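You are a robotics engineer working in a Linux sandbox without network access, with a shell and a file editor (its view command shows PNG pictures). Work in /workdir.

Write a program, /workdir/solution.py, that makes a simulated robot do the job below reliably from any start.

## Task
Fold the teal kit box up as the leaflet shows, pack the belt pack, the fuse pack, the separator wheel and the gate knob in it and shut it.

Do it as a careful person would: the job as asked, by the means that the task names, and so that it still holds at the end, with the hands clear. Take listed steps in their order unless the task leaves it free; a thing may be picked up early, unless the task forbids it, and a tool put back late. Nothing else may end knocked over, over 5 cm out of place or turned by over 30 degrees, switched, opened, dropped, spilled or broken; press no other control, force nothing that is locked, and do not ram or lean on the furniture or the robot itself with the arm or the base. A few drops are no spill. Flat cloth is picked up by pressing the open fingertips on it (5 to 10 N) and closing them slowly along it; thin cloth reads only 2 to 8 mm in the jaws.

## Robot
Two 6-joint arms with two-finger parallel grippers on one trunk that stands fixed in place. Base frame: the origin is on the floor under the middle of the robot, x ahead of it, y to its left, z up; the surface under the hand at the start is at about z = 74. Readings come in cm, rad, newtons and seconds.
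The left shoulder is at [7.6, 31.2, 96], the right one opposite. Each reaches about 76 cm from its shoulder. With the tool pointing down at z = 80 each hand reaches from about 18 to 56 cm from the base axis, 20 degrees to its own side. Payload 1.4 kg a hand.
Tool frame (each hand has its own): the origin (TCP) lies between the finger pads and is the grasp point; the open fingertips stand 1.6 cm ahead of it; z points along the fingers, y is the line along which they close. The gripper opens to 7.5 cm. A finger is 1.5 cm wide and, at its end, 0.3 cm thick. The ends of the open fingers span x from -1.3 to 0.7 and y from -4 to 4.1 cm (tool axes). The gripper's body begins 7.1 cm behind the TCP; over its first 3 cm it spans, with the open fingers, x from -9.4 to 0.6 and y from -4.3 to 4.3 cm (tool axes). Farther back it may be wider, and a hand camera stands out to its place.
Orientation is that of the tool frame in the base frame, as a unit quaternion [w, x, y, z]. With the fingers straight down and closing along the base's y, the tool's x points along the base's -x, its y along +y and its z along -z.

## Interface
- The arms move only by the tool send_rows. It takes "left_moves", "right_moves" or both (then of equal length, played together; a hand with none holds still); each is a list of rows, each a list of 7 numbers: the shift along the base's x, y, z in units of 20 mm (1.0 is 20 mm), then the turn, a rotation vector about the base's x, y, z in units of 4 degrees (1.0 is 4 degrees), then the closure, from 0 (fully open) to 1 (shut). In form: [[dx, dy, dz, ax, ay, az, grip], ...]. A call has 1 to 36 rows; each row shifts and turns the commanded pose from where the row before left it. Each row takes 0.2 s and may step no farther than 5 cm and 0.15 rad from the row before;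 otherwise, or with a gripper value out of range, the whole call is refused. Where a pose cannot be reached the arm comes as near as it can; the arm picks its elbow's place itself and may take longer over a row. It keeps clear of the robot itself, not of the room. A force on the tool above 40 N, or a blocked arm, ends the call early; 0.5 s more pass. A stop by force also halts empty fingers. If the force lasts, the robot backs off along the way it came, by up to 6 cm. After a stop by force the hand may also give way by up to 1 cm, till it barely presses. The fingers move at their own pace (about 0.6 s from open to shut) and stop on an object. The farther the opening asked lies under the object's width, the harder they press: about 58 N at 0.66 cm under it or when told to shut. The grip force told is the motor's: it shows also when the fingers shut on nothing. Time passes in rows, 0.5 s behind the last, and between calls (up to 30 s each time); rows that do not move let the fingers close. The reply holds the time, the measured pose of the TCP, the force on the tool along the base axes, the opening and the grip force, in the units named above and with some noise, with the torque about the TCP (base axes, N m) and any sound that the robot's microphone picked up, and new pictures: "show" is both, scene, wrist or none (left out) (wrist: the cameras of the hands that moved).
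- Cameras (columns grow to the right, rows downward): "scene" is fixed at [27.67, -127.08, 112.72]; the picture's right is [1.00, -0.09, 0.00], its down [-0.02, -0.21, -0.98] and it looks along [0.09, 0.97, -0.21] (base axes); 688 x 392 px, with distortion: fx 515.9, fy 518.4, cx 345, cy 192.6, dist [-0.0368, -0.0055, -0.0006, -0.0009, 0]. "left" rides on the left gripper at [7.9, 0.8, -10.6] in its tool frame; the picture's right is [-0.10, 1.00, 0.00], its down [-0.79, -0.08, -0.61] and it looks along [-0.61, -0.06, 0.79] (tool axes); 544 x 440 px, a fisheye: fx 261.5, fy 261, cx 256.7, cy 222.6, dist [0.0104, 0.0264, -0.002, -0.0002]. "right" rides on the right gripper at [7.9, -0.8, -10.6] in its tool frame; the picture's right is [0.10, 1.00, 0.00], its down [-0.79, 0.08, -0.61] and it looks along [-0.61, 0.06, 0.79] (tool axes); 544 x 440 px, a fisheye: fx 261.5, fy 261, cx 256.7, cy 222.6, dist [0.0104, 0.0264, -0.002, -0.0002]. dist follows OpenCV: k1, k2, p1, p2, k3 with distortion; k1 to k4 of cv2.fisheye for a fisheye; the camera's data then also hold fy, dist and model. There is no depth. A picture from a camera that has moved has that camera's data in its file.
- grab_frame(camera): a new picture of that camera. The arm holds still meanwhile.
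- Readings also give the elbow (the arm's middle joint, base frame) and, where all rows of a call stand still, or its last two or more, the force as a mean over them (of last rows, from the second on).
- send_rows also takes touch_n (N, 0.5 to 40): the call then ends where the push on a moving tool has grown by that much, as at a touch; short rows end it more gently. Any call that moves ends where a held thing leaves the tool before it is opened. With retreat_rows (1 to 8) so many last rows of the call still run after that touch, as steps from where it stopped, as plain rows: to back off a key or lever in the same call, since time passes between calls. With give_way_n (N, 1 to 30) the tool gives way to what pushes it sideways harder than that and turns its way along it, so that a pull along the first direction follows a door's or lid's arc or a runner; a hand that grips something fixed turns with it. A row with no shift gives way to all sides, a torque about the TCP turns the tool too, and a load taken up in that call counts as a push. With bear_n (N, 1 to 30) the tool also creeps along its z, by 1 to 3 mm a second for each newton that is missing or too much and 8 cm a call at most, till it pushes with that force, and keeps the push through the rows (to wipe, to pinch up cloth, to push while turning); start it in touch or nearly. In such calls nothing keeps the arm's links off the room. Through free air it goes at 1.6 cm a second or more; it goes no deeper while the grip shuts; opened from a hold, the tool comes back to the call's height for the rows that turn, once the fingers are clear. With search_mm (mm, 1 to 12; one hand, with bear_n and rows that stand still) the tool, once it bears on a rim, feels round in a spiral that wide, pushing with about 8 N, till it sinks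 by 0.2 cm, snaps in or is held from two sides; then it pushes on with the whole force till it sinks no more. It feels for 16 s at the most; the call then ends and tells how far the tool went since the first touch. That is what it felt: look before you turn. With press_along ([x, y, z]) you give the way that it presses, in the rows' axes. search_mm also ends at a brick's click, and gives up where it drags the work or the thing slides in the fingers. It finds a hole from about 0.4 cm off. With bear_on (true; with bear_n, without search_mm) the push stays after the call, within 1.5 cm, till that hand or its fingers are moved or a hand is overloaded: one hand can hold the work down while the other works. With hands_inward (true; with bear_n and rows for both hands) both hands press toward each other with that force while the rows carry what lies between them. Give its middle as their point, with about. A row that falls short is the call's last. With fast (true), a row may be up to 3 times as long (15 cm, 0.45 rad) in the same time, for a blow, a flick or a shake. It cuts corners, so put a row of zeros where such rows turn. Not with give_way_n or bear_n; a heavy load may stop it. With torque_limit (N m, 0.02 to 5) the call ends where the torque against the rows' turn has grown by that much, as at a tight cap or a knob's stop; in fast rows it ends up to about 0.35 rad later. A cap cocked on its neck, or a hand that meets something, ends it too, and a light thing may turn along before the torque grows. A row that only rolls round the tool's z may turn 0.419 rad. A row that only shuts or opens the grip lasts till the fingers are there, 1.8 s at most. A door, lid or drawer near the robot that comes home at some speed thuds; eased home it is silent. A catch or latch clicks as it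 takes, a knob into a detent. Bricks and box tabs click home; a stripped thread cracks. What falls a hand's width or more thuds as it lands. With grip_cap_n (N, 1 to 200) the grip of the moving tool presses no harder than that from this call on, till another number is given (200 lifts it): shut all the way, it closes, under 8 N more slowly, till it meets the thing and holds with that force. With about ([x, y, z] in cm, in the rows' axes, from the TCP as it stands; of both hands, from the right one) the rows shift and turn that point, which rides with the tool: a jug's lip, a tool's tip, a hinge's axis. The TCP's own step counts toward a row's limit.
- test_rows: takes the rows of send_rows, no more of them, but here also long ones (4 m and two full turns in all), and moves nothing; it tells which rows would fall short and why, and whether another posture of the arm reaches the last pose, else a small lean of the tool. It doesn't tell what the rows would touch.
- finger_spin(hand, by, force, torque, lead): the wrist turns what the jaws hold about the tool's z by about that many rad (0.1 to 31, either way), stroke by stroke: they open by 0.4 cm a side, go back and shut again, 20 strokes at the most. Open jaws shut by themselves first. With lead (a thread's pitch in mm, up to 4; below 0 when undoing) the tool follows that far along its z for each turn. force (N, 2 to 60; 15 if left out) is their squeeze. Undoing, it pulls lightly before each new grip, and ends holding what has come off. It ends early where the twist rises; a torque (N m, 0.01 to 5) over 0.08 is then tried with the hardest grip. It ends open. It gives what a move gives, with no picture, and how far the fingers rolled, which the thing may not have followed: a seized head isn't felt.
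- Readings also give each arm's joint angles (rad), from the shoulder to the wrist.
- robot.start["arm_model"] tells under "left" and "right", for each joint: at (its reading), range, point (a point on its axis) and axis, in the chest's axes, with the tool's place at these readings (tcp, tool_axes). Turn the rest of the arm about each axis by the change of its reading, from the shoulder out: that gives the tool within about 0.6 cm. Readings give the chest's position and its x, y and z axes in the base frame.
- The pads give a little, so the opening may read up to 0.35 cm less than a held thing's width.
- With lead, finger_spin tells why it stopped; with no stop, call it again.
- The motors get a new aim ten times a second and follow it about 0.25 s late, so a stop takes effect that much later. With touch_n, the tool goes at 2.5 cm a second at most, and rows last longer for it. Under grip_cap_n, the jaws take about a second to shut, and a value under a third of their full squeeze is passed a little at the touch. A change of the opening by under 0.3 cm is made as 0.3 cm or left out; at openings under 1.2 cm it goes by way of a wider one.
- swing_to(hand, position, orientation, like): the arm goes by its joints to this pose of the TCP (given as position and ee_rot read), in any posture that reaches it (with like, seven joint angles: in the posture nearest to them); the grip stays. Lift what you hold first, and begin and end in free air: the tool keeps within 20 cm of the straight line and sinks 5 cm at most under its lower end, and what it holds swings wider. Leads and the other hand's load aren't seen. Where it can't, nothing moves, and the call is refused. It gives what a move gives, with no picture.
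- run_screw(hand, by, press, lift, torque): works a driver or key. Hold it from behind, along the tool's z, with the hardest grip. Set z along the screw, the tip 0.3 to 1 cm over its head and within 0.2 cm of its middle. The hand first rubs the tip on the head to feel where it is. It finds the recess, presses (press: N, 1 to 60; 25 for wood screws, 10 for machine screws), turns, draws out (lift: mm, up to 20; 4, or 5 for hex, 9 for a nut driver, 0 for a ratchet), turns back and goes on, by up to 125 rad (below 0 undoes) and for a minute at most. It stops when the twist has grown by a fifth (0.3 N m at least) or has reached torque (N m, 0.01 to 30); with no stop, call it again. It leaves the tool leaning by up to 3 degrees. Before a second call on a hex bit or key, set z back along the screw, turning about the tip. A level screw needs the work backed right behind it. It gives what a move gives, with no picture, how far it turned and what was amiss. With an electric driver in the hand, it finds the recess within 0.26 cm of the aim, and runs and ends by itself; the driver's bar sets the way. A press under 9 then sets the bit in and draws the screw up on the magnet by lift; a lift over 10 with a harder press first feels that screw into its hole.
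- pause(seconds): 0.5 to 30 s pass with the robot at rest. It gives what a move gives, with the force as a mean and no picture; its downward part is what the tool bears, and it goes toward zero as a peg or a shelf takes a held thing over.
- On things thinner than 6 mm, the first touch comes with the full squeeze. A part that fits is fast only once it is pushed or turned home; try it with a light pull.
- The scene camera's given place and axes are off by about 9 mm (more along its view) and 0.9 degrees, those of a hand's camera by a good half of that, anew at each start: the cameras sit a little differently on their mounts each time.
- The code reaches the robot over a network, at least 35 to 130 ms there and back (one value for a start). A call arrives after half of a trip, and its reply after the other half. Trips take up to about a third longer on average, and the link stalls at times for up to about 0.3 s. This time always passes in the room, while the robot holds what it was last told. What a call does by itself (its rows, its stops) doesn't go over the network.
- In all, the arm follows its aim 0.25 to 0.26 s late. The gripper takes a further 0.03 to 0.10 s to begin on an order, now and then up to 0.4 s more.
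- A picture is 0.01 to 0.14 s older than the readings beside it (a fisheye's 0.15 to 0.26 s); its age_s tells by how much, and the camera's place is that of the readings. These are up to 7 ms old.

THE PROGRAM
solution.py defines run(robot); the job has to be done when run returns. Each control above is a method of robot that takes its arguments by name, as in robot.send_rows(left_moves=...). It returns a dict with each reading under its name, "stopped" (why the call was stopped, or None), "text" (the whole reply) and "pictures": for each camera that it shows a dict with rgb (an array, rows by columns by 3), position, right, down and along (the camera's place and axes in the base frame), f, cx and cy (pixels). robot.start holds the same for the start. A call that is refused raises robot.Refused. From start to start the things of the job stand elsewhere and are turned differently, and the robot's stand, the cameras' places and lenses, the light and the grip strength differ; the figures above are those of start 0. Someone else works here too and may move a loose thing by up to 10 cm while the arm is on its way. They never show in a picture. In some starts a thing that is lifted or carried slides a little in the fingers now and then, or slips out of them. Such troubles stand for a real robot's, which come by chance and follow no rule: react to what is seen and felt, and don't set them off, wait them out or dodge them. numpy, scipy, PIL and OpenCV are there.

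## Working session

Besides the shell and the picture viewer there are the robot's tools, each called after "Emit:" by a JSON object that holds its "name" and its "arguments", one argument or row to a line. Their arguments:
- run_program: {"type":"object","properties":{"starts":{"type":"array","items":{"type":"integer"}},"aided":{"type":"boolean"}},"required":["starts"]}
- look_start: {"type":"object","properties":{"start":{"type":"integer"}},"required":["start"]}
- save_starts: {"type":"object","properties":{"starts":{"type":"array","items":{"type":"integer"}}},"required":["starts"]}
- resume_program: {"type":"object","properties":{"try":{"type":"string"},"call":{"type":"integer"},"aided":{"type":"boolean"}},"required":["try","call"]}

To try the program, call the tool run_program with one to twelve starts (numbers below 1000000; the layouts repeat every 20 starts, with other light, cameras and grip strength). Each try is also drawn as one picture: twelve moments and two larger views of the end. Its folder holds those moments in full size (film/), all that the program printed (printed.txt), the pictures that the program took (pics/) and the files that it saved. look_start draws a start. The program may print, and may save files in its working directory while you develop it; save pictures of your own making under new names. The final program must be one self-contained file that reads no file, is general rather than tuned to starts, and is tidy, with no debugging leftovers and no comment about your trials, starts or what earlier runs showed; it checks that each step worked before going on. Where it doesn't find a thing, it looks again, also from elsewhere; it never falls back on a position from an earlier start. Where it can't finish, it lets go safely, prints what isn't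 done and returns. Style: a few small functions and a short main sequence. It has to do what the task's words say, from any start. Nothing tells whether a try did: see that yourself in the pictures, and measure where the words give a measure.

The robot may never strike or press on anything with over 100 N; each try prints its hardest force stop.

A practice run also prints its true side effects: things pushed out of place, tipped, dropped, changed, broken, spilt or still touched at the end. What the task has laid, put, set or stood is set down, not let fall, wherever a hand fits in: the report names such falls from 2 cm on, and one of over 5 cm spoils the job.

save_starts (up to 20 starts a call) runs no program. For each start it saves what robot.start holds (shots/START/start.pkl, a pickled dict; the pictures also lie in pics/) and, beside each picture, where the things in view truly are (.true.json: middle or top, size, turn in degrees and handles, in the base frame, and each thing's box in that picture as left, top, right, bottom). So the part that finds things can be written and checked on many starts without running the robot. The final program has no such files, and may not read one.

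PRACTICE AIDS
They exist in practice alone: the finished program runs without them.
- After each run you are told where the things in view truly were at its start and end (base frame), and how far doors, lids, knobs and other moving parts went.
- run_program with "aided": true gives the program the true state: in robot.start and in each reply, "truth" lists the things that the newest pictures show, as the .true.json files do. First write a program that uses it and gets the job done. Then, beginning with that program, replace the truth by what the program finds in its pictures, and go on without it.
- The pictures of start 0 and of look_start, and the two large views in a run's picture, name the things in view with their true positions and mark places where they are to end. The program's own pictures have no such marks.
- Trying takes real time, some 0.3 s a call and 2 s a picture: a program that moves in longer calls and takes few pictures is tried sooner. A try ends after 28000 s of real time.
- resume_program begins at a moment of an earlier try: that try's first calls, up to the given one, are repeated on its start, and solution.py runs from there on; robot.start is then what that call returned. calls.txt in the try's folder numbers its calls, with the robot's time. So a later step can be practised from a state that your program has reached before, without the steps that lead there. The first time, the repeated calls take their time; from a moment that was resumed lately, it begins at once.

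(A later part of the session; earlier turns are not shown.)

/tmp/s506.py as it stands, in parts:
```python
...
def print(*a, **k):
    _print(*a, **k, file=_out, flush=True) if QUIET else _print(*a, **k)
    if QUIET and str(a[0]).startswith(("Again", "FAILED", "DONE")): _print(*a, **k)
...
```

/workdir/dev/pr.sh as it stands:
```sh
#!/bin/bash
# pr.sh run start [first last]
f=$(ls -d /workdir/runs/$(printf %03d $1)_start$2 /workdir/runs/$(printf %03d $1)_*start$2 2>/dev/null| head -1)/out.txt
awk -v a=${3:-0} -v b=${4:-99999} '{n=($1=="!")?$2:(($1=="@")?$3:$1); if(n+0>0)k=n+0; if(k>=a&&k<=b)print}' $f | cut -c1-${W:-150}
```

Emit:
{"name": "run_program", "arguments": {
  "starts": [20,21,26,27,29,31,33,35],
  "aided": true
}}

```text
start 20: the program ran to its end; ended at 1483 s after 831 calls; force stops 0; side effects: none; picture: runs/068_start20/film.png
truly, at the start (base frame, cm): teal kit box middle [32.0, 1.9, 74.1], turned 17.0 degrees; belt pack middle [56.0, 30.4, 74.9], turned 25.0 degrees; teal kit box inside top [32.0, 2.1, 74.3], turned 17.0 degrees; fuse pack middle [35.5, 45.5, 74.8], turned 66.0 degrees; separator wheel middle [57.4, -37.0, 74.9], turned -140.0 degrees; gate knob middle [35.5, -34.7, 75.0], turned -30.0 degrees; teal kit box wall top middle [36.0, -11.5, 74.1], turned to -0.0 degrees (shut 90.0, open 0.0); teal kit box front wall middle [35.1, -8.6, 74.1], turned to -0.0 degrees (shut 90.0, open 0.0); teal kit box inner wall middle [36.9, -14.4, 74.1], turned to -0.0 degrees (shut 90.0, open 0.0); teal kit box left front ear middle [23.2, -11.9, 74.1], turned to -0.0 degrees (shut 90.0, open 0.0); teal kit box left side middle [20.1, -1.6, 74.1], turned to 0.0 degrees (shut 90.0, open 0.0); teal kit box right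 front ear middle [47.0, -4.9, 74.1], turned to -0.0 degrees (shut 90.0, open 0.0); teal kit box lid flap middle [23.1, 31.9, 74.1], turned to 0.0 degrees (shut 90.0, open 0.0); teal kit box right side middle [43.9, 5.4, 74.1], turned to 0.0 degrees (shut 90.0, open 0.0); teal kit box right lid wing middle [36.7, 25.9, 74.1], turned to 0.0 degrees (shut 90.0, open 0.0); teal kit box back wall middle [28.9, 12.4, 74.1], turned to -0.0 degrees (shut 90.0, open 0.0)
truly, at the end (base frame, cm): teal kit box wall top middle [37.9, -11.5, 79.7], turned to 88.8 degrees (shut 90.0, open 0.0); teal kit box front wall middle [37.9, -11.8, 76.9], turned to 89.5 degrees (shut 90.0, open 0.0); teal kit box inner wall middle [37.9, -11.1, 77.0], turned to 90.5 degrees (shut 90.0, open 0.0); teal kit box left front ear middle [31.2, -11.5, 76.9], turned to 89.6 degrees (shut 90.0, open 0.0); teal kit box lid flap middle [37.9, -10.7, 77.3], turned to 87.5 degrees (shut 90.0, open 0.0); teal kit box back wall middle [37.9, 4.6, 76.9], turned to 87.7 degrees (shut 90.0, open 0.0); teal kit box left back ear middle [31.1, 4.2, 76.9], turned to 89.5 degrees (shut 90.0, open 0.0); teal kit box lid middle [37.9, -2.9, 79.6], turned to 92.2 degrees (shut 90.0, open 0.0); teal kit box left lid wing middle [29.0, -3.3, 77.6], turned to 98.6 degrees (shut 90.0, open 0.0); teal kit box left side middle [28.2, -3.7, 76.9], turned to 89.3 degrees (shut 90.0, open 0.0); teal kit box right side middle [47.6, -3.6, 76.9], turned to 89.7 degrees (shut 90.0, open 0.0); leaflet middle [73.0, -4.2, 87.3], turned -72.0 degrees
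truly, parts that move: teal kit box wall top turns from 90 (shut) to 0 (open) degrees: -0 at the start, -0.3 to 97.1 on the way, 88.8 at the end; teal kit box front wall turns from 90 (shut) to 0 (open) degrees: -0 at the start, -0.1 to 90.4 on the way, 89.5 at the end; teal kit box inner wall turns from 90 (shut) to 0 (open) degrees: -0 at the start, -0 to 111.3 on the way, 90.5 at the end; teal kit box left front ear turns from 90 (shut) to 0 (open) degrees: -0 at the start, -21.5 to 169.9 on the way, 89.6 at the end; teal kit box left side turns from 90 (shut) to 0 (open) degrees: 0 at the start, 0 to 144 on the way, 89.3 at the end; teal kit box right front ear turns from 90 (shut) to 0 (open) degrees: -0 at the start, -44 to 172 on the way, 89.6 at the end; teal kit box lid flap turns from 90 (shut) to 0 (open) degrees: 0 at the start, 0 to 102.7 on the way, 87.5 at the end; teal kit box right side turns from 90 (shut) to 0 (open) degrees: 0 at the start, 0 to 150.8 on the way, 89.7 at the end
Again: the finger slipped off the card's edge.
Again: the finger slipped off the card's edge.
Again: the finger slipped off the card's edge.
Again: the finger slipped off the card's edge.
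DONE

start 21: the program ran to its end; ended at 1544 s after 870 calls; force stops 0; side effects: none; picture: runs/068_start21/film.png
truly, at the start (base frame, cm): teal kit box middle [36.7, 0.5, 74.1], turned 12.0 degrees; belt pack middle [51.7, 30.5, 74.9], turned 69.0 degrees; teal kit box inside top [36.7, 0.7, 74.3], turned 12.0 degrees; fuse pack middle [39.8, 43.1, 74.8], turned 15.0 degrees; separator wheel middle [57.7, -29.0, 74.9], turned 6.0 degrees; gate knob middle [45.0, -29.5, 75.0], turned -50.0 degrees; teal kit box lid middle [32.4, 21.4, 74.1], turned to 0.0 degrees (shut 90.0, open 0.0); teal kit box back wall middle [34.5, 11.2, 74.1], turned to -0.0 degrees (shut 90.0, open 0.0); teal kit box right lid wing middle [43.4, 24.0, 74.1], turned to 0.0 degrees (shut 90.0, open 0.0); teal kit box right back ear middle [46.7, 13.5, 74.1], turned to 0.0 degrees (shut 90.0, open 0.0); teal kit box left lid wing middle [21.3, 19.4, 74.1], turned to 0.0 degrees (shut 90.0, open 0.0); teal kit box lid flap middle [30.4, 31.1, 74.1], turned to 0.0 degrees (shut 90.0, open 0.0); teal kit box left back ear middle [22.4, 8.5, 74.1], turned to 0.0 degrees (shut 90.0, open 0.0); teal kit box right side middle [48.9, 3.0, 74.1], turned to 0.0 degrees (shut 90.0, open 0.0); teal kit box left side middle [24.6, -2.0, 74.1], turned to 0.0 degrees (shut 90.0, open 0.0); teal kit box front wall middle [38.9, -10.2, 74.1], turned to -0.0 degrees (shut 90.0, open 0.0)
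truly, at the end (base frame, cm): teal kit box middle [43.8, -9.5, 74.1], turned 3.0 degrees; belt pack middle [51.5, 37.7, 74.9], turned 78.0 degrees; teal kit box inside top [43.8, -9.3, 74.3], turned 3.0 degrees; fuse pack middle [39.8, 43.1, 74.8], turned 15.0 degrees; separator wheel middle [50.1, -42.2, 74.9], turned -32.0 degrees; gate knob middle [45.9, -36.0, 75.0], turned -60.0 degrees; teal kit box wall top middle [44.2, -17.3, 79.7], turned to 87.4 degrees (shut 90.0, open 0.0); teal kit box lid flap middle [42.2, 21.7, 74.2], turned to 0.4 degrees (shut 90.0, open 0.0); teal kit box front wall middle [44.2, -17.7, 76.9], turned to 89.5 degrees (shut 90.0, open 0.0); teal kit box inner wall middle [44.2, -17.0, 77.0], turned to 91.9 degrees (shut 90.0, open 0.0); teal kit box left side middle [34.1, -10.0, 76.9], turned to 89.1 degrees (shut 90.0, open 0.0); teal kit box left lid wing middle [31.4, 11.6, 74.2], turned to 0.1 degrees (shut 90.0, open 0.0); teal kit box lid middle [42.7, 11.8, 74.1], turned to 0.0 degrees (shut 90.0, open 0.0); teal kit box right lid wing middle [51.5, 12.6, 76.2], turned to 99.7 degrees (shut 90.0, open 0.0); teal kit box right side middle [53.5, -9.0, 76.9], turned to 89.1 degrees (shut 90.0, open 0.0); teal kit box left back ear middle [36.6, -1.8, 76.9], turned to 85.9 degrees (shut 90.0, open 0.0)
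truly, parts that move: teal kit box lid turns from 90 (shut) to 0 (open) degrees: 0 at the start, -0.3 to 0.1 on the way, 0 at the end; teal kit box back wall turns from 90 (shut) to 0 (open) degrees: -0 at the start, -0.1 to 0.9 on the way, -0 at the end; teal kit box right lid wing turns from 90 (shut) to 0 (open) degrees: 0 at the start, 0 to 167.7 on the way, 99.7 at the end; teal kit box right back ear turns from 90 (shut) to 0 (open) degrees: 0 at the start, -27.9 to 172 on the way, 89 at the end; teal kit box left lid wing turns from 90 (shut) to 0 (open) degrees: 0 at the start, 0 to 5.4 on the way, 0.1 at the end; teal kit box lid flap turns from 90 (shut) to 0 (open) degrees: 0 at the start, 0 to 0.4 on the way, 0.4 at the end; teal kit box left back ear turns from 90 (shut) to 0 (open) degrees: 0 at the start, -28.2 to 169.3 on the way, 85.9 at the end; teal kit box right side turns from 90 (shut) to 0 (open) degrees: 0 at the start, 0 to 146.8 on the way, 89.1 at the end
Again: the finger slipped off the card's edge.
Again: the finger slipped off the card's edge.
Again: the finger slipped off the card's edge.
Again: the finger slipped off the card's edge.
Again: the finger slipped off the card's edge.
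Again: the finger slipped off the card's edge.
Again: the finger slipped off the card's edge.
Again: the finger slipped off the card's edge.
Again: the finger slipped off the card's edge.
Again: the finger slipped off the card's edge.
FAILED ['run:1644', 'job:1512', 'fold_up:1502', 'fold:1368', 'repeat:1032'] Failed('the near wing does not stay folded')

start 26: the program ran to its end; ended at 506 s after 304 calls; force stops 0; side effects: none; picture: runs/068_start26/film.png
truly, at the start (base frame, cm): teal kit box middle [44.1, -11.1, 74.1], turned -16.0 degrees; belt pack middle [49.7, 37.3, 74.9], turned 18.0 degrees; teal kit box inside top [44.1, -10.9, 74.3], turned -16.0 degrees; fuse pack middle [29.3, 30.2, 74.8], turned 83.0 degrees; separator wheel middle [40.9, -40.5, 74.9], turned 130.0 degrees; gate knob middle [61.0, -35.8, 75.0], turned 84.0 degrees; teal kit box left back ear middle [35.1, 2.7, 74.1], turned to 0.0 degrees (shut 90.0, open 0.0); teal kit box left side middle [32.1, -7.6, 74.1], turned to 0.0 degrees (shut 90.0, open 0.0); teal kit box left front ear middle [29.2, -18.0, 74.1], turned to -0.0 degrees (shut 90.0, open 0.0); teal kit box left lid wing middle [39.2, 12.9, 74.1], turned to 0.0 degrees (shut 90.0, open 0.0); teal kit box front wall middle [41.1, -21.6, 74.1], turned to -0.0 degrees (shut 90.0, open 0.0); teal kit box wall top middle [40.2, -24.5, 74.1], turned to -0.0 degrees (shut 90.0, open 0.0); teal kit box inner wall middle [39.4, -27.5, 74.1], turned to -0.0 degrees (shut 90.0, open 0.0); teal kit box back wall middle [47.1, -0.6, 74.1], turned to -0.0 degrees (shut 90.0, open 0.0); teal kit box lid middle [50.0, 9.4, 74.1], turned to 0.0 degrees (shut 90.0, open 0.0); teal kit box lid flap middle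 [52.7, 19.0, 74.1], turned to 0.0 degrees (shut 90.0, open 0.0)
truly, at the end (base frame, cm): teal kit box middle [41.6, -11.2, 74.2], turned -1.0 degrees; belt pack middle [49.7, 37.3, 74.9], turned 18.0 degrees; teal kit box inside top [41.6, -11.0, 74.3], turned -1.0 degrees; fuse pack middle [35.4, 36.6, 74.8], turned 102.0 degrees; separator wheel middle [40.9, -40.5, 74.9], turned 130.0 degrees; gate knob middle [50.2, -38.8, 75.0], turned 80.0 degrees; teal kit box inner wall middle [41.5, -28.2, 74.2], turned to 0.0 degrees (shut 90.0, open 0.0); teal kit box wall top middle [41.5, -25.2, 74.2], turned to -0.0 degrees (shut 90.0, open 0.0); teal kit box left front ear middle [29.2, -21.8, 74.5], turned to 0.0 degrees (shut 90.0, open 0.0); teal kit box front wall middle [41.5, -22.1, 74.2], turned to 0.1 degrees (shut 90.0, open 0.0); teal kit box lid flap middle [41.9, 20.1, 74.2], turned to 0.2 degrees (shut 90.0, open 0.0); teal kit box right front ear middle [52.1, -21.9, 76.9], turned to -15.8 degrees (shut 90.0, open 0.0); teal kit box left side middle [29.3, -11.1, 74.5], turned to 7.9 degrees (shut 90.0, open 0.0); teal kit box left lid wing middle [30.5, 10.6, 74.2], turned to 0.1 degrees (shut 90.0, open 0.0); teal kit box lid middle [41.8, 10.1, 74.1], turned to 0.0 degrees (shut 90.0, open 0.0); teal kit box right side middle [51.4, -11.3, 76.9], turned to 87.2 degrees (shut 90.0, open 0.0)
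truly, parts that move: teal kit box left back ear turns from 90 (shut) to 0 (open) degrees: 0 at the start, 0 to 0.1 on the way, 0.1 at the end; teal kit box left side turns from 90 (shut) to 0 (open) degrees: 0 at the start, 0 to 7.9 on the way, 7.9 at the end; teal kit box left front ear turns from 90 (shut) to 0 (open) degrees: -0 at the start, -0 to -0 on the way, 0 at the end; teal kit box left lid wing turns from 90 (shut) to 0 (open) degrees: 0 at the start, 0 to 0.1 on the way, 0.1 at the end; teal kit box front wall turns from 90 (shut) to 0 (open) degrees: -0 at the start, -0.1 to 0.2 on the way, 0.1 at the end; teal kit box wall top turns from 90 (shut) to 0 (open) degrees: -0 at the start, -0.3 to -0 on the way, -0 at the end; teal kit box inner wall turns from 90 (shut) to 0 (open) degrees: -0 at the start, -0 to 0.4 on the way, 0 at the end; teal kit box back wall turns from 90 (shut) to 0 (open) degrees: -0 at the start, -0.1 to 0.1 on the way, -0 at the end
Again: the finger slipped off the card's edge.
Again: the finger slipped off the card's edge.
Again: the finger slipped off the card's edge.
Again: the finger slipped off the card's edge.
Again: the finger slipped off the card's edge.
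Again: the finger slipped off the card's edge.
FAILED ['run:1644', 'job:1512', 'fold_up:1496', 'fold:1368', 'repeat:1032'] Failed('the near side does not stay folded')

start 27: the program ran to its end; ended at 1579 s after 905 calls; force stops 0; side effects: none; picture: runs/068_start27/film.png
truly, at the start (base frame, cm): teal kit box middle [33.8, -2.8, 74.1], turned 13.0 degrees; belt pack middle [61.7, 39.8, 74.9], turned -46.0 degrees; teal kit box inside top [33.7, -2.6, 74.3], turned 13.0 degrees; fuse pack middle [41.7, 32.3, 74.8], turned -117.0 degrees; separator wheel middle [29.7, -37.4, 74.9], turned 55.0 degrees; gate knob middle [45.6, -39.8, 75.0], turned 88.0 degrees; teal kit box right lid wing middle [39.9, 20.9, 74.1], turned to 0.0 degrees (shut 90.0, open 0.0); teal kit box lid middle [29.0, 18.0, 74.1], turned to 0.0 degrees (shut 90.0, open 0.0); teal kit box back wall middle [31.3, 7.9, 74.1], turned to -0.0 degrees (shut 90.0, open 0.0); teal kit box right back ear middle [43.4, 10.5, 74.1], turned to 0.0 degrees (shut 90.0, open 0.0); teal kit box front wall middle [36.2, -13.4, 74.1], turned to -0.0 degrees (shut 90.0, open 0.0); teal kit box lid flap middle [26.7, 27.7, 74.1], turned to 0.0 degrees (shut 90.0, open 0.0); teal kit box wall top middle [36.9, -16.4, 74.1], turned to -0.0 degrees (shut 90.0, open 0.0); teal kit box left front ear middle [24.1, -16.0, 74.1], turned to -0.0 degrees (shut 90.0, open 0.0); teal kit box inner wall middle [37.6, -19.4, 74.1], turned to -0.0 degrees (shut 90.0, open 0.0); teal kit box left side middle [21.7, -5.6, 74.1], turned to 0.0 degrees (shut 90.0, open 0.0)
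truly, at the end (base frame, cm): teal kit box middle [43.1, -10.3, 74.1], turned 1.0 degrees; belt pack middle [50.7, 40.3, 74.9], turned -43.0 degrees; teal kit box inside top [43.1, -10.1, 74.3], turned 1.0 degrees; fuse pack middle [41.2, 35.4, 74.8], turned -111.0 degrees; separator wheel middle [35.8, -37.6, 74.9], turned 56.0 degrees; gate knob middle [45.6, -39.8, 75.0], turned 88.0 degrees; teal kit box wall top middle [43.3, -18.1, 79.7], turned to 87.5 degrees (shut 90.0, open 0.0); teal kit box lid flap middle [42.3, 21.0, 74.2], turned to 0.3 degrees (shut 90.0, open 0.0); teal kit box front wall middle [43.4, -18.5, 76.9], turned to 89.5 degrees (shut 90.0, open 0.0); teal kit box inner wall middle [43.3, -17.8, 77.0], turned to 91.7 degrees (shut 90.0, open 0.0); teal kit box left side middle [33.5, -10.5, 76.9], turned to 89.1 degrees (shut 90.0, open 0.0); teal kit box left lid wing middle [31.3, 11.1, 74.2], turned to 0.1 degrees (shut 90.0, open 0.0); teal kit box lid middle [42.6, 11.0, 74.1], turned to -0.0 degrees (shut 90.0, open 0.0); teal kit box right lid wing middle [51.5, 11.6, 76.2], turned to 98.6 degrees (shut 90.0, open 0.0); teal kit box right side middle [52.8, -10.0, 76.9], turned to 89.1 degrees (shut 90.0, open 0.0); teal kit box left back ear middle [36.2, -2.5, 76.9], turned to 87.5 degrees (shut 90.0, open 0.0)
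truly, parts that move: teal kit box right lid wing turns from 90 (shut) to 0 (open) degrees: 0 at the start, 0 to 165.9 on the way, 98.6 at the end; teal kit box lid turns from 90 (shut) to 0 (open) degrees: 0 at the start, -0.2 to 0.1 on the way, -0 at the end; teal kit box back wall turns from 90 (shut) to 0 (open) degrees: -0 at the start, -0.2 to 2.5 on the way, 0 at the end; teal kit box right back ear turns from 90 (shut) to 0 (open) degrees: 0 at the start, -27.9 to 172 on the way, 88.4 at the end; teal kit box front wall turns from 90 (shut) to 0 (open) degrees: -0 at the start, -0.1 to 90.4 on the way, 89.5 at the end; teal kit box lid flap turns from 90 (shut) to 0 (open) degrees: 0 at the start, 0 to 0.3 on the way, 0.3 at the end; teal kit box wall top turns from 90 (shut) to 0 (open) degrees: -0 at the start, -0.4 to 98 on the way, 87.5 at the end; teal kit box left front ear turns from 90 (shut) to 0 (open) degrees: -0 at the start, -27.9 to 172 on the way, 89.6 at the end
Again: the finger slipped off the card's edge.
Again: the finger slipped off the card's edge.
Again: the finger slipped off the card's edge.
Again: the finger slipped off the card's edge.
Again: the finger slipped off the card's edge.
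Again: there is nothing under the fingers.
Again: the finger slipped off the card's edge.
Again: the finger slipped off the card's edge.
Again: the finger slipped off the card's edge.
Again: the finger slipped off the card's edge.
Again: the finger slipped off the card's edge.
Again: the finger slipped off the card's edge.
FAILED ['run:1644', 'job:1512', 'fold_up:1502', 'fold:1368', 'repeat:1032'] Failed('the near wing does not stay folded')

start 29: the program ran to its end; ended at 474 s after 272 calls; force stops 0; side effects: none; picture: runs/068_start29/film.png
truly, at the start (base frame, cm): teal kit box middle [38.0, -16.5, 74.1], turned -13.0 degrees; belt pack middle [48.9, 34.6, 74.9], turned 18.0 degrees; teal kit box inside top [38.0, -16.3, 74.3], turned -13.0 degrees; fuse pack middle [53.9, 21.5, 74.8], turned -39.0 degrees; separator wheel middle [52.8, -37.4, 74.9], turned 161.0 degrees; gate knob middle [45.6, -39.3, 75.0], turned 97.0 degrees; teal kit box front wall middle [35.5, -27.2, 74.1], turned to -0.0 degrees (shut 90.0, open 0.0); teal kit box wall top middle [34.9, -30.2, 74.1], turned to -0.0 degrees (shut 90.0, open 0.0); teal kit box left side middle [25.9, -13.7, 74.1], turned to 0.0 degrees (shut 90.0, open 0.0); teal kit box left front ear middle [23.5, -24.2, 74.1], turned to -0.0 degrees (shut 90.0, open 0.0); teal kit box inner wall middle [34.2, -33.1, 74.1], turned to -0.0 degrees (shut 90.0, open 0.0); teal kit box back wall middle [40.4, -5.8, 74.1], turned to -0.0 degrees (shut 90.0, open 0.0); teal kit box right side middle [50.1, -19.3, 74.1], turned to 0.0 degrees (shut 90.0, open 0.0); teal kit box right front ear middle [47.7, -29.8, 74.1], turned to -0.0 degrees (shut 90.0, open 0.0); teal kit box left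 back ear middle [28.3, -3.2, 74.1], turned to 0.0 degrees (shut 90.0, open 0.0); teal kit box right back ear middle [52.5, -8.8, 74.1], turned to 0.0 degrees (shut 90.0, open 0.0)
truly, at the end (base frame, cm): teal kit box middle [41.9, -12.5, 74.2], turned -2.0 degrees; belt pack middle [48.9, 34.6, 74.9], turned 18.0 degrees; teal kit box inside top [41.9, -12.4, 74.3], turned -2.0 degrees; separator wheel middle [47.2, -49.1, 74.9], turned 144.0 degrees; gate knob middle [45.6, -39.3, 75.0], turned 97.0 degrees; teal kit box inner wall middle [41.2, -29.6, 74.2], turned to 0.1 degrees (shut 90.0, open 0.0); teal kit box wall top middle [41.4, -26.5, 74.2], turned to -0.1 degrees (shut 90.0, open 0.0); teal kit box left front ear middle [29.1, -22.8, 74.2], turned to 0.0 degrees (shut 90.0, open 0.0); teal kit box front wall middle [41.5, -23.5, 74.2], turned to 0.0 degrees (shut 90.0, open 0.0); teal kit box lid flap middle [43.1, 18.7, 74.2], turned to 0.1 degrees (shut 90.0, open 0.0); teal kit box right front ear middle [52.3, -23.5, 76.9], turned to -22.4 degrees (shut 90.0, open 0.0); teal kit box left side middle [29.5, -12.1, 74.2], turned to 0.0 degrees (shut 90.0, open 0.0); teal kit box left lid wing middle [31.4, 9.5, 74.2], turned to 0.1 degrees (shut 90.0, open 0.0); teal kit box lid middle [42.7, 8.8, 74.1], turned to 0.0 degrees (shut 90.0, open 0.0); teal kit box right side middle [51.6, -12.9, 76.9], turned to 88.8 degrees (shut 90.0, open 0.0); teal kit box right lid wing middle [54.0, 8.7, 74.2], turned to 0.1 degrees (shut 90.0, open 0.0)
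truly, parts that move: teal kit box front wall turns from 90 (shut) to 0 (open) degrees: -0 at the start, -0.1 to 0.1 on the way, 0 at the end; teal kit box wall top turns from 90 (shut) to 0 (open) degrees: -0 at the start, -0.3 to -0 on the way, -0.1 at the end; teal kit box left side turns from 90 (shut) to 0 (open) degrees: 0 at the start, 0 to 5 on the way, 0 at the end; teal kit box left front ear turns from 90 (shut) to 0 (open) degrees: -0 at the start, -0 to -0 on the way, 0 at the end; teal kit box inner wall turns from 90 (shut) to 0 (open) degrees: -0 at the start, -0 to 0.4 on the way, 0.1 at the end; teal kit box back wall turns from 90 (shut) to 0 (open) degrees: -0 at the start, -0.1 to 0.1 on the way, -0 at the end; teal kit box right side turns from 90 (shut) to 0 (open) degrees: 0 at the start, 0 to 151.1 on the way, 88.8 at the end; teal kit box right front ear turns from 90 (shut) to 0 (open) degrees: -0 at the start, -45.4 to -0 on the way, -22.4 at the end
Again: the finger slipped off the card's edge.
Again: the finger slipped off the card's edge.
Again: the finger slipped off the card's edge.
Again: the finger slipped off the card's edge.
Again: the finger slipped off the card's edge.
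Again: the finger slipped off the card's edge.
FAILED ['run:1644', 'job:1512', 'fold_up:1496', 'fold:1368', 'repeat:1032'] Failed('the near side does not stay folded')

start 31: the program ran to its end; ended at 1450 s after 816 calls; force stops 0; side effects: none; picture: runs/068_start31/film.png
truly, at the start (base frame, cm): teal kit box middle [35.7, -9.3, 74.1], turned 33.0 degrees; belt pack middle [51.6, 26.7, 74.9], turned -54.0 degrees; teal kit box inside top [35.6, -9.1, 74.3], turned 33.0 degrees; fuse pack middle [41.0, 25.2, 74.8], turned -150.0 degrees; separator wheel middle [51.6, -45.5, 74.9], turned -73.0 degrees; gate knob middle [26.5, -46.7, 75.0], turned 159.0 degrees; teal kit box lid middle [24.0, 8.6, 74.1], turned to -0.0 degrees (shut 90.0, open 0.0); teal kit box left front ear middle [31.2, -25.1, 74.1], turned to -0.0 degrees (shut 90.0, open 0.0); teal kit box back wall middle [29.7, -0.1, 74.1], turned to -0.0 degrees (shut 90.0, open 0.0); teal kit box wall top middle [43.4, -21.0, 74.1], turned to -0.0 degrees (shut 90.0, open 0.0); teal kit box inner wall middle [45.1, -23.5, 74.1], turned to -0.0 degrees (shut 90.0, open 0.0); teal kit box front wall middle [41.7, -18.4, 74.1], turned to -0.0 degrees (shut 90.0, open 0.0); teal kit box right lid wing middle [33.3, 15.1, 74.1], turned to 0.0 degrees (shut 90.0, open 0.0); teal kit box left lid wing middle [14.3, 2.6, 74.1], turned to 0.0 degrees (shut 90.0, open 0.0); teal kit box right back ear middle [40.2, 6.5, 74.1], turned to 0.0 degrees (shut 90.0, open 0.0); teal kit box left back ear middle [19.4, -7.1, 74.1], turned to 0.0 degrees (shut 90.0, open 0.0)
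truly, at the end (base frame, cm): teal kit box wall top middle [38.8, -11.6, 79.7], turned to 87.5 degrees (shut 90.0, open 0.0); teal kit box front wall middle [38.8, -11.9, 76.9], turned to 89.5 degrees (shut 90.0, open 0.0); teal kit box inner wall middle [38.8, -11.2, 77.0], turned to 91.7 degrees (shut 90.0, open 0.0); teal kit box left front ear middle [32.1, -11.6, 76.9], turned to 89.6 degrees (shut 90.0, open 0.0); teal kit box lid flap middle [38.8, -10.8, 77.3], turned to 87.3 degrees (shut 90.0, open 0.0); teal kit box lid middle [38.8, -3.0, 79.6], turned to 92.5 degrees (shut 90.0, open 0.0); teal kit box back wall middle [38.7, 4.5, 76.9], turned to 87.8 degrees (shut 90.0, open 0.0); teal kit box left back ear middle [32.0, 4.1, 76.9], turned to 89.6 degrees (shut 90.0, open 0.0); teal kit box left lid wing middle [29.7, -3.4, 77.5], turned to 93.1 degrees (shut 90.0, open 0.0); teal kit box left side middle [29.1, -3.8, 76.9], turned to 89.3 degrees (shut 90.0, open 0.0); teal kit box right side middle [48.5, -3.7, 76.9], turned to 89.3 degrees (shut 90.0, open 0.0); leaflet middle [75.9, -8.7, 87.3], turned -106.0 degrees
truly, parts that move: teal kit box lid turns from 90 (shut) to 0 (open) degrees: -0 at the start, -0.6 to 92.5 on the way, 92.5 at the end; teal kit box left front ear turns from 90 (shut) to 0 (open) degrees: -0 at the start, -22.4 to 172 on the way, 89.6 at the end; teal kit box back wall turns from 90 (shut) to 0 (open) degrees: -0 at the start, -0.1 to 90.5 on the way, 87.8 at the end; teal kit box wall top turns from 90 (shut) to 0 (open) degrees: -0 at the start, -0.5 to 97.1 on the way, 87.5 at the end; teal kit box inner wall turns from 90 (shut) to 0 (open) degrees: -0 at the start, -0 to 111.1 on the way, 91.7 at the end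; teal kit box front wall turns from 90 (shut) to 0 (open) degrees: -0 at the start, -0.1 to 90.5 on the way, 89.5 at the end; teal kit box right lid wing turns from 90 (shut) to 0 (open) degrees: 0 at the start, 0 to 166.3 on the way, 98.8 at the end; teal kit box left lid wing turns from 90 (shut) to 0 (open) degrees: 0 at the start, 0 to 157.5 on the way, 93.1 at the end
Again: the finger slipped off the card's edge.
Again: the finger slipped off the card's edge.
Again: the finger slipped off the card's edge.
Again: the finger slipped off the card's edge.
Again: the finger slipped off the card's edge.
DONE

start 33: the program ran to its end; ended at 1305 s after 744 calls; force stops 0; side effects: none; picture: runs/068_start33/film.png
truly, at the start (base frame, cm): teal kit box middle [45.7, -13.4, 74.1], turned -7.0 degrees; belt pack middle [53.9, 39.2, 74.9], turned 177.0 degrees; teal kit box inside top [45.7, -13.2, 74.3], turned -7.0 degrees; fuse pack middle [31.6, 28.5, 74.8], turned -73.0 degrees; separator wheel middle [66.3, -24.2, 74.9], turned 10.0 degrees; gate knob middle [46.6, -40.8, 75.0], turned -144.0 degrees; teal kit box left lid wing middle [37.3, 9.6, 74.1], turned to 0.0 degrees (shut 90.0, open 0.0); teal kit box left back ear middle [34.8, -1.1, 74.1], turned to 0.0 degrees (shut 90.0, open 0.0); teal kit box left front ear middle [32.0, -22.4, 74.1], turned to -0.0 degrees (shut 90.0, open 0.0); teal kit box lid middle [48.5, 7.8, 74.1], turned to 0.0 degrees (shut 90.0, open 0.0); teal kit box left side middle [33.4, -11.8, 74.1], turned to 0.0 degrees (shut 90.0, open 0.0); teal kit box lid flap middle [49.8, 17.6, 74.1], turned to 0.0 degrees (shut 90.0, open 0.0); teal kit box back wall middle [47.1, -2.6, 74.1], turned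 to -0.0 degrees (shut 90.0, open 0.0); teal kit box front wall middle [44.3, -24.2, 74.1], turned to -0.0 degrees (shut 90.0, open 0.0); teal kit box wall top middle [43.9, -27.3, 74.1], turned to -0.0 degrees (shut 90.0, open 0.0); teal kit box inner wall middle [43.5, -30.3, 74.1], turned to -0.0 degrees (shut 90.0, open 0.0)
truly, at the end (base frame, cm): teal kit box wall top middle [37.0, -11.6, 79.7], turned to 89.7 degrees (shut 90.0, open 0.0); teal kit box front wall middle [37.0, -12.0, 76.9], turned to 89.5 degrees (shut 90.0, open 0.0); teal kit box left front ear middle [30.2, -11.7, 76.9], turned to 89.6 degrees (shut 90.0, open 0.0); teal kit box lid flap middle [37.0, -10.8, 77.5], turned to 88.0 degrees (shut 90.0, open 0.0); teal kit box back wall middle [36.7, 4.5, 76.9], turned to 87.7 degrees (shut 90.0, open 0.0); teal kit box lid middle [36.8, -3.1, 79.7], turned to 91.7 degrees (shut 90.0, open 0.0); teal kit box left back ear middle [30.0, 4.0, 76.9], turned to 89.5 degrees (shut 90.0, open 0.0); teal kit box left lid wing middle [27.8, -3.6, 77.6], turned to 93.9 degrees (shut 90.0, open 0.0); teal kit box left side middle [27.2, -3.9, 76.9], turned to 89.2 degrees (shut 90.0, open 0.0); teal kit box right side middle [46.5, -3.6, 76.9], turned to 89.3 degrees (shut 90.0, open 0.0)
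truly, parts that move: teal kit box left lid wing turns from 90 (shut) to 0 (open) degrees: 0 at the start, 0 to 159.3 on the way, 93.9 at the end; teal kit box left back ear turns from 90 (shut) to 0 (open) degrees: 0 at the start, -27.9 to 172 on the way, 89.5 at the end; teal kit box left front ear turns from 90 (shut) to 0 (open) degrees: -0 at the start, -27.9 to 172 on the way, 89.6 at the end; teal kit box lid turns from 90 (shut) to 0 (open) degrees: 0 at the start, -0.6 to 91.7 on the way, 91.7 at the end; teal kit box left side turns from 90 (shut) to 0 (open) degrees: 0 at the start, 0 to 146.7 on the way, 89.2 at the end; teal kit box lid flap turns from 90 (shut) to 0 (open) degrees: 0 at the start, 0 to 104.2 on the way, 88 at the end; teal kit box back wall turns from 90 (shut) to 0 (open) degrees: -0 at the start, -0.1 to 90.5 on the way, 87.7 at the end; teal kit box front wall turns from 90 (shut) to 0 (open) degrees: -0 at the start, -0.1 to 90.5 on the way, 89.5 at the end
Again: the finger slipped off the card's edge.
Again: the finger slipped off the card's edge.
Again: the finger slipped off the card's edge.
DONE

start 35: the program ran to its end; ended at 464 s after 278 calls; force stops 0; side effects: none; picture: runs/068_start35/film.png
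truly, at the start (base frame, cm): teal kit box middle [39.1, -5.3, 74.1], turned 9.0 degrees; belt pack middle [62.1, 26.2, 74.9], turned 84.0 degrees; teal kit box inside top [39.1, -5.2, 74.3], turned 9.0 degrees; fuse pack middle [62.2, 13.4, 74.8], turned -69.0 degrees; separator wheel middle [47.6, -34.2, 74.9], turned -48.0 degrees; gate knob middle [38.2, -47.0, 75.0], turned 85.0 degrees; teal kit box left front ear middle [28.5, -17.9, 74.1], turned to -0.0 degrees (shut 90.0, open 0.0); teal kit box inner wall middle [41.7, -22.2, 74.1], turned to -0.0 degrees (shut 90.0, open 0.0); teal kit box wall top middle [41.3, -19.2, 74.1], turned to -0.0 degrees (shut 90.0, open 0.0); teal kit box front wall middle [40.8, -16.1, 74.1], turned to -0.0 degrees (shut 90.0, open 0.0); teal kit box left side middle [26.9, -7.2, 74.1], turned to 0.0 degrees (shut 90.0, open 0.0); teal kit box right front ear middle [53.0, -14.1, 74.1], turned to -0.0 degrees (shut 90.0, open 0.0); teal kit box lid flap middle [34.4, 25.6, 74.1], turned to 0.0 degrees (shut 90.0, open 0.0); teal kit box left back ear middle [25.3, 3.4, 74.1], turned to 0.0 degrees (shut 90.0, open 0.0); teal kit box right side middle [51.4, -3.5, 74.1], turned to 0.0 degrees (shut 90.0, open 0.0); teal kit box back wall middle [37.5, 5.5, 74.1], turned to -0.0 degrees (shut 90.0, open 0.0)
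truly, at the end (base frame, cm): teal kit box middle [42.7, -11.9, 74.1], turned -3.0 degrees; teal kit box inside top [42.8, -11.8, 74.3], turned -3.0 degrees; fuse pack middle [42.1, 36.4, 74.8], turned -46.0 degrees; separator wheel middle [47.6, -36.8, 74.9], turned -52.0 degrees; gate knob middle [38.2, -47.0, 75.0], turned 85.0 degrees; teal kit box inner wall middle [42.0, -29.0, 74.2], turned to 0.1 degrees (shut 90.0, open 0.0); teal kit box wall top middle [42.1, -25.9, 74.2], turned to -0.1 degrees (shut 90.0, open 0.0); teal kit box front wall middle [42.3, -22.9, 74.2], turned to 0.1 degrees (shut 90.0, open 0.0); teal kit box left front ear middle [29.9, -22.1, 74.2], turned to 0.1 degrees (shut 90.0, open 0.0); teal kit box lid flap middle [44.1, 19.3, 74.2], turned to 0.2 degrees (shut 90.0, open 0.0); teal kit box right front ear middle [53.0, -23.0, 76.9], turned to -19.4 degrees (shut 90.0, open 0.0); teal kit box left lid wing middle [32.4, 10.2, 74.2], turned to 0.3 degrees (shut 90.0, open 0.0); teal kit box left side middle [30.3, -11.4, 74.2], turned to 0.0 degrees (shut 90.0, open 0.0); teal kit box lid middle [43.7, 9.4, 74.1], turned to 0.0 degrees (shut 90.0, open 0.0); teal kit box right side middle [52.5, -12.4, 76.9], turned to 88.2 degrees (shut 90.0, open 0.0); teal kit box right lid wing middle [55.0, 9.2, 74.2], turned to 0.2 degrees (shut 90.0, open 0.0)
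truly, parts that move: teal kit box left front ear turns from 90 (shut) to 0 (open) degrees: -0 at the start, -0 to 0.1 on the way, 0.1 at the end; teal kit box inner wall turns from 90 (shut) to 0 (open) degrees: -0 at the start, -0 to 0.3 on the way, 0.1 at the end; teal kit box wall top turns from 90 (shut) to 0 (open) degrees: -0 at the start, -0.2 to -0 on the way, -0.1 at the end; teal kit box front wall turns from 90 (shut) to 0 (open) degrees: -0 at the start, -0 to 0.2 on the way, 0.1 at the end; teal kit box left side turns from 90 (shut) to 0 (open) degrees: 0 at the start, 0 to 3.7 on the way, 0 at the end; teal kit box right front ear turns from 90 (shut) to 0 (open) degrees: -0 at the start, -40.6 to 0.2 on the way, -19.4 at the end; teal kit box lid flap turns from 90 (shut) to 0 (open) degrees: 0 at the start, 0 to 0.2 on the way, 0.2 at the end; teal kit box left back ear turns from 90 (shut) to 0 (open) degrees: 0 at the start, 0 to 0.1 on the way, 0.1 at the end
Again: the finger slipped off the card's edge.
Again: the finger slipped off the card's edge.
Again: the finger slipped off the card's edge.
Again: the finger slipped off the card's edge.
Again: the finger slipped off the card's edge.
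Again: the finger slipped off the card's edge.
FAILED ['run:1644', 'job:1512', 'fold_up:1496', 'fold:1368', 'repeat:1032'] Failed('the near side does not stay folded')
```

```bash
cd /workdir/dev; for s in 26 29 35; do echo == $s; W=130 ./pr.sh 68 $s | grep -E "down  |edge|lifted|Again|@ " | grep -v survey; done
```

```text
== 26
edge 20.0 leaflet 65.0 far 37.0 near 42.0 {'belt': array([51.01, 36.53, 17.1 ]), 'gate': array([ 61.38, -36.25, 180.  ]), 'sepa': 
103 down       r (16.5 -1.2 0) off (0 -0.2 0.3) F (-1 -1 10)
104 edge       r (14.8 -1.1 0.8) off (-0.2 -0.1 -0.4) F (15 2 -3)
105 lifted     r (12.5 -1.2 4.6) off (-0.5 -0.2 0.1) F (11 0 4)
@ far_side 130
159 down       l (-16.9 1.7 -0.1) off (-0.4 0.7 0.3) F (-2 6 12)
160 edge       l (-14.6 1.3 0.8) off (0.4 0.3 -0.3) F (-9 3 -5)
161 lifted     l (-8.3 -0.4 5.4) off (4.6 -1.4 1.1) F (0 0 -2)
Again: the finger slipped off the card's edge.
@ near_side 167
179 down       l (-16.8 1.5 -0.1) off (-0.3 0.5 0.3) F (1 0 11)
180 edge       l (-14.7 1.4 0.9) off (0.4 0.4 -0.3) F (-5 -4 -3)
181 lifted     l (-8.1 -0.3 5.4) off (4.8 -1.3 1.1) F (-1 0 -3)
Again: the finger slipped off the card's edge.
@ near_side_ 187
218 down       l (-16.7 1.6 -0.1) off (-0.3 0.6 0.3) F (-2 4 12)
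219 edge       l (-14.5 1.4 0.9) off (0.6 0.4 -0.2) F (-7 -1 -4)
220 lifted     l (-8.1 -0.3 5.4) off (4.6 -1.3 1) F (-1 1 -4)
Again: the finger slipped off the card's edge.
@ near_side__ 226
238 down       l (-16.7 1.5 -0.1) off (-0.3 0.5 0.2) F (-1 3 16)
239 edge       l (-14.6 1.4 0.8) off (0.5 0.4 -0.3) F (-7 0 -5)
240 lifted     l (-8.1 -0.3 5.3) off (4.7 -1.3 1) F (-1 0 -3)
Again: the finger slipped off the card's edge.
@ near_side___ 246
258 down       l (-16.6 1.5 -0.1) off (-0.2 0.5 0.3) F (0 2 11)
259 edge       l (-14.6 1.3 0.9) off (0.5 0.3 -0.3) F (-8 0 -4)
260 lifted     l (-7.8 -0.3 5.4) off (5 -1.3 1) F (-1 -1 -3)
Again: the finger slipped off the card's edge.
@ near_side____ 266
296 down       l (-16.6 1.5 -0.1) off (-0.1 0.5 0.3) F (1 1 10)
297 edge       l (-14.6 1.4 0.9) off (0.5 0.4 -0.3) F (-10 3 -5)
298 lifted     l (-8.2 -0.1 5.2) off (4.5 -1.1 0.8) F (-1 0 -3)
Again: the finger slipped off the card's edge.
@ near_side_____ 304
== 29
edge 16.0 leaflet 63.0 far 37.0 near 42.0 {'fuse': array([ 54.86,  21.51, 140.19]), 'belt': array([49.96, 34.61, 18.43]), 'sepa': 
 90 down       r (16.5 -1.2 0) off (0 -0.2 0.3) F (0 0 13)
 91 edge       r (14.8 -1.1 0.9) off (-0.2 -0.1 -0.3) F (12 0 -3)
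 92 lifted     r (12.5 -1.2 4.6) off (-0.5 -0.2 0.2) F (12 0 5)
@ far_side 117
145 down       l (-16.9 1.6 -0.1) off (-0.5 0.6 0.3) F (0 3 14)
146 edge       l (-14.6 1.4 0.7) off (0.5 0.4 -0.4) F (-8 2 -5)
147 lifted     l (-8.4 -0.1 5.2) off (4.3 -1.1 0.9) F (0 -1 -4)
Again: the finger slipped off the card's edge.
@ near_side 153
165 down       l (-17 1.7 -0.1) off (-0.5 0.7 0.3) F (2 1 16)
166 edge       l (-14.6 1.4 0.8) off (0.5 0.4 -0.3) F (-7 -1 -4)
167 lifted     l (-8.4 -0.1 5.2) off (4.4 -1.1 0.9) F (0 -1 -2)
Again: the finger slipped off the card's edge.
@ near_side_ 173
185 down       l (-17 1.6 -0.1) off (-0.6 0.6 0.3) F (-3 5 14)
186 edge       l (-14.6 1.4 0.8) off (0.5 0.4 -0.4) F (-8 3 -5)
187 lifted     l (-8.3 -0.2 5.3) off (4.4 -1.2 0.9) F (-1 0 -2)
Again: the finger slipped off the card's edge.
@ near_side__ 193
223 down       l (-17.1 1.7 -0.1) off (-0.6 0.7 0.3) F (0 3 15)
224 edge       l (-14.6 1.4 0.8) off (0.5 0.4 -0.3) F (-7 -1 -4)
225 lifted     l (-8.6 0 5.2) off (4.2 -1 0.8) F (0 -2 -3)
Again: the finger slipped off the card's edge.
@ near_side___ 231
244 down       l (-17.1 1.6 -0.1) off (-0.6 0.6 0.3) F (1 0 15)
245 edge       l (-14.6 1.4 0.8) off (0.5 0.4 -0.3) F (-6 -4 -4)
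246 lifted     l (-8.4 0 5.2) off (4.3 -1 0.8) F (-1 0 -3)
Again: the finger slipped off the card's edge.
@ near_side____ 252
264 down       l (-17.2 1.7 -0.1) off (-0.7 0.7 0.3) F (-3 5 14)
265 edge       l (-14.6 1.4 0.8) off (0.5 0.4 -0.3) F (-7 2 -5)
266 lifted     l (-8.5 -0.2 5.3) off (4.3 -1.2 1) F (-1 -1 -2)
Again: the finger slipped off the card's edge.
@ near_side_____ 272
== 35
edge 16.0 leaflet 60.0 far 37.0 near 42.0 {'belt': array([61.52, 26.37, 82.87]), 'fuse': array([ 61.5,  13.7, 111.8]), 'sepa': arr
 99 down       r (16.4 -1.1 0) off (0 -0.1 0.3) F (4 1 11)
100 edge       r (14.8 -0.9 0.9) off (-0.3 0.1 -0.3) F (15 1 -4)
101 lifted     r (12.3 -1 4.7) off (-0.7 0 0.2) F (13 0 6)
@ far_side 126
154 down       l (-17 1.5 -0.1) off (-0.6 0.5 0.3) F (1 2 14)
155 edge       l (-14.6 1.6 0.7) off (0.5 0.6 -0.5) F (-7 0 -5)
156 lifted     l (-8.4 0 5) off (4.4 -1 0.7) F (-1 -1 -4)
Again: the finger slipped off the card's edge.
@ near_side 162
174 down       l (-17 1.7 -0.1) off (-0.6 0.7 0.3) F (2 2 15)
175 edge       l (-14.6 1.7 0.7) off (0.4 0.7 -0.5) F (-4 -2 -3)
176 lifted     l (-8.3 -0.2 5.2) off (4.5 -1.2 0.9) F (0 -1 -3)
Again: the finger slipped off the card's edge.
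@ near_side_ 182
194 down       l (-16.8 1.6 -0.1) off (-0.4 0.6 0.2) F (1 2 16)
195 edge       l (-14.7 1.7 0.5) off (0.4 0.7 -0.5) F (-4 -3 -3)
196 lifted     l (-8.3 0 5.1) off (4.5 -1 0.7) F (0 1 -2)
Again: the finger slipped off the card's edge.
@ near_side__ 202
213 down       l (-17 1.6 -0.1) off (-0.5 0.6 0.3) F (2 1 17)
214 edge       l (-14.7 1.7 0.6) off (0.4 0.7 -0.5) F (-7 1 -4)
215 lifted     l (-8.3 0 5.2) off (4.6 -1 0.9) F (0 0 -3)
Again: the finger slipped off the card's edge.
@ near_side___ 221
250 down       l (-16.9 1.8 -0.1) off (-0.5 0.8 0.2) F (-1 5 16)
251 edge       l (-14.7 1.8 0.5) off (0.4 0.8 -0.6) F (-8 2 -4)
252 lifted     l (-8.5 0.1 5) off (4.3 -0.9 0.7) F (0 0 -4)
Again: the finger slipped off the card's edge.
@ near_side____ 258
270 down       l (-16.9 1.7 -0.1) off (-0.4 0.7 0.2) F (-2 4 15)
271 edge       l (-14.7 1.7 0.5) off (0.4 0.7 -0.6) F (-7 0 -4)
272 lifted     l (-8.4 0 4.9) off (4.5 -1 0.6) F (-1 0 -3)
Again: the finger slipped off the card's edge.
@ near_side_____ 278
```

```bash
cd /workdir/dev; cat > lifts.py <<'E'
import glob,re,sys
for n in sys.argv[1:]:
  for d in sorted(glob.glob('/workdir/runs/%03d_*'%int(n))):
    L=open(d+'/out.txt').read().split('\n'); out=[]
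    for i,l in enumerate(L):
        if re.match(r'\s*\d+ edge ',l):
            m=re.findall(r'\(([^)]*)\)',l); p=[float(x) for x in m[0].split()]; F=[float(x) for x in m[2].split()]
            dn=[float(x) for x in re.findall(r'\(([^)]*)\)',L[i-1] if 'down' in L[i-1] else L[i-2])[0].split()]
            kind=('flap' if p[1]>30 else 'rim' if p[1]<-15 else ('f' if p[0]>0 else 'n')+('w' if p[1]>10 else 's'))
            ok=not any('slipped' in x for x in L[i+1:i+3])
            ax=1 if kind in('flap','rim') else 0
            out.append((kind,ok,dn[2],abs(p[ax]),p[2],abs(F[ax])))
    print(d[-11:], end=' ')
    last=None
    for k,ok,dz,x,z,F in out:
        if k in ('ns','nw') or not ok: print(('| '+k+' ' if k!=last else '')+('+' if ok else '-')+f'{dz:.1f},{x:.1f},{z:.1f},{F:.0f}',end=' '); last=k
    print()
E
python3 lifts.py 60 61 62 63 64 65 68
```

```text
060_start12 | ns --0.1,14.6,0.7,7 --0.1,14.4,1.0,3 
/060_start2 | ns +0.0,14.7,0.6,8 
/060_start5 | ns +-0.1,14.6,0.6,8 
/060_start8 | ns --0.1,14.6,0.7,11 --0.2,14.4,0.9,7 
/061_start2 
062_start12 | ns -0.0,14.7,0.7,9 --0.1,14.3,0.8,8 
/062_start2 | ns +0.0,14.7,0.9,4 | nw +-0.2,13.3,0.5,9 
/062_start4 | ns +0.0,14.7,0.8,5 | nw +-0.1,13.4,0.5,6 Traceback (most recent call last):
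  File "/workdir/dev/lifts.py", line 4, in <module>
    L=open(d+'/out.txt').read().split('\n'); out=[]
      ~~~~^^^^^^^^^^^^^^
FileNotFoundError: [Errno 2] No such file or directory: '/workdir/runs/063_start2/out.txt'
```

```bash
cd /workdir/dev; python3 lifts.py 64 65 68; grep -n "def lift" -A22 old/p6_before_stroke.py | head -5; ls -t old | head -20
```

```text
064_start23 | ns +-0.2,14.5,0.5,8 
064_start25 | ns -0.0,14.7,0.7,5 -0.0,14.5,0.8,8 | nw +-0.1,13.4,0.4,8 
064_start28 | ns --0.1,14.7,0.7,9 --0.1,14.6,0.8,9 | nw --0.1,13.2,0.6,9 +-0.1,13.2,0.7,5 
064_start30 | ns --0.1,14.6,0.6,5 --0.1,14.6,0.6,5 --0.1,14.6,0.5,9 --0.1,14.7,0.5,7 +-0.1,14.6,0.6,4 | nw +-0.1,13.4,0.5,6 
064_start32 | ns --0.1,14.7,0.7,9 -0.0,14.6,0.8,5 +-0.1,14.6,0.7,10 | nw --0.3,13.4,0.2,9 --0.2,13.4,0.2,8 --0.3,13.4,0.4,11 --0.2,13.3,0.4,4 --0.2,13.4,0.6,10 --0.3,13.4,0.3,8 
064_start34 | ns +-0.1,14.7,0.7,6 | nw +0.0,13.4,0.6,6 
065_start23 | nw +-0.1,13.4,0.4,8 
068_start20 | ns --0.1,14.7,0.8,7 -0.0,14.6,0.8,8 +-0.1,14.5,1.0,4 | nw --0.1,13.2,0.4,9 --0.2,13.2,0.5,9 +-0.1,13.3,0.5,5 
068_start21 | ns -0.0,14.6,0.8,6 --0.1,14.7,0.6,7 --0.1,14.6,0.5,9 --0.1,14.5,0.6,8 | nw --0.1,13.3,0.6,4 --0.1,13.4,0.6,3 --0.1,13.5,0.6,3 --0.1,13.3,0.6,8 --0.1,13.4,0.7,4 --0.1,13.4,0.6,7 
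068_start26 | ns --0.1,14.6,0.8,9 --0.1,14.7,0.9,5 --0.1,14.5,0.9,7 --0.1,14.6,0.8,7 --0.1,14.6,0.9,8 --0.1,14.6,0.9,10 
068_start27 | ns -0.0,14.5,0.8,9 --0.1,14.6,0.8,8 -0.0,14.6,0.9,5 --0.1,14.6,0.8,6 --0.1,14.5,0.7,9 | nw --0.3,13.4,0.4,8 --0.2,13.4,0.5,6 --0.2,13.4,0.4,8 --0.2,13.3,0.5,9 --0.2,13.4,0.6,7 --0.2,13.4,0.5,9 
068_start29 | ns --0.1,14.6,0.7,8 --0.1,14.6,0.8,7 --0.1,14.6,0.8,8 --0.1,14.6,0.8,7 --0.1,14.6,0.8,6 --0.1,14.6,0.8,7 
068_start31 | ns --0.1,14.5,0.6,9 --0.1,14.6,0.8,7 --0.1,14.5,0.7,8 --0.1,14.5,0.8,8 --0.1,14.5,0.6,9 +-0.1,14.4,0.8,8 | nw +-0.2,13.3,0.4,6 
068_start33 | ns -0.0,14.7,0.9,4 -0.0,14.5,1.0,6 | nw --0.1,13.3,0.5,4 +-0.1,13.2,0.5,8 
068_start35 | ns --0.1,14.6,0.7,7 --0.1,14.6,0.7,4 --0.1,14.7,0.5,4 --0.1,14.7,0.6,7 --0.1,14.7,0.5,8 --0.1,14.7,0.5,7 
126:    def lift(self, rig):
127-        """Leans a fingertip on the flat panel's edge and draws it up by friction, so that it stays ajar."""
128-        hand, length = self.hand, self.length
129-        rig.go(hand, self.at(length + 1.3, 0.8), grip=OPEN)
130-        rig.press(hand, self.at(length + 1.3, -CARD), 11)
p6_before_stroke.py
p8_main.py
p7_lid.py
p6_fold.py
p5_things.py
p4_bench.py
p3_rig.py
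p2_belief.py
p1_geometry.py
p4_fold.py
```

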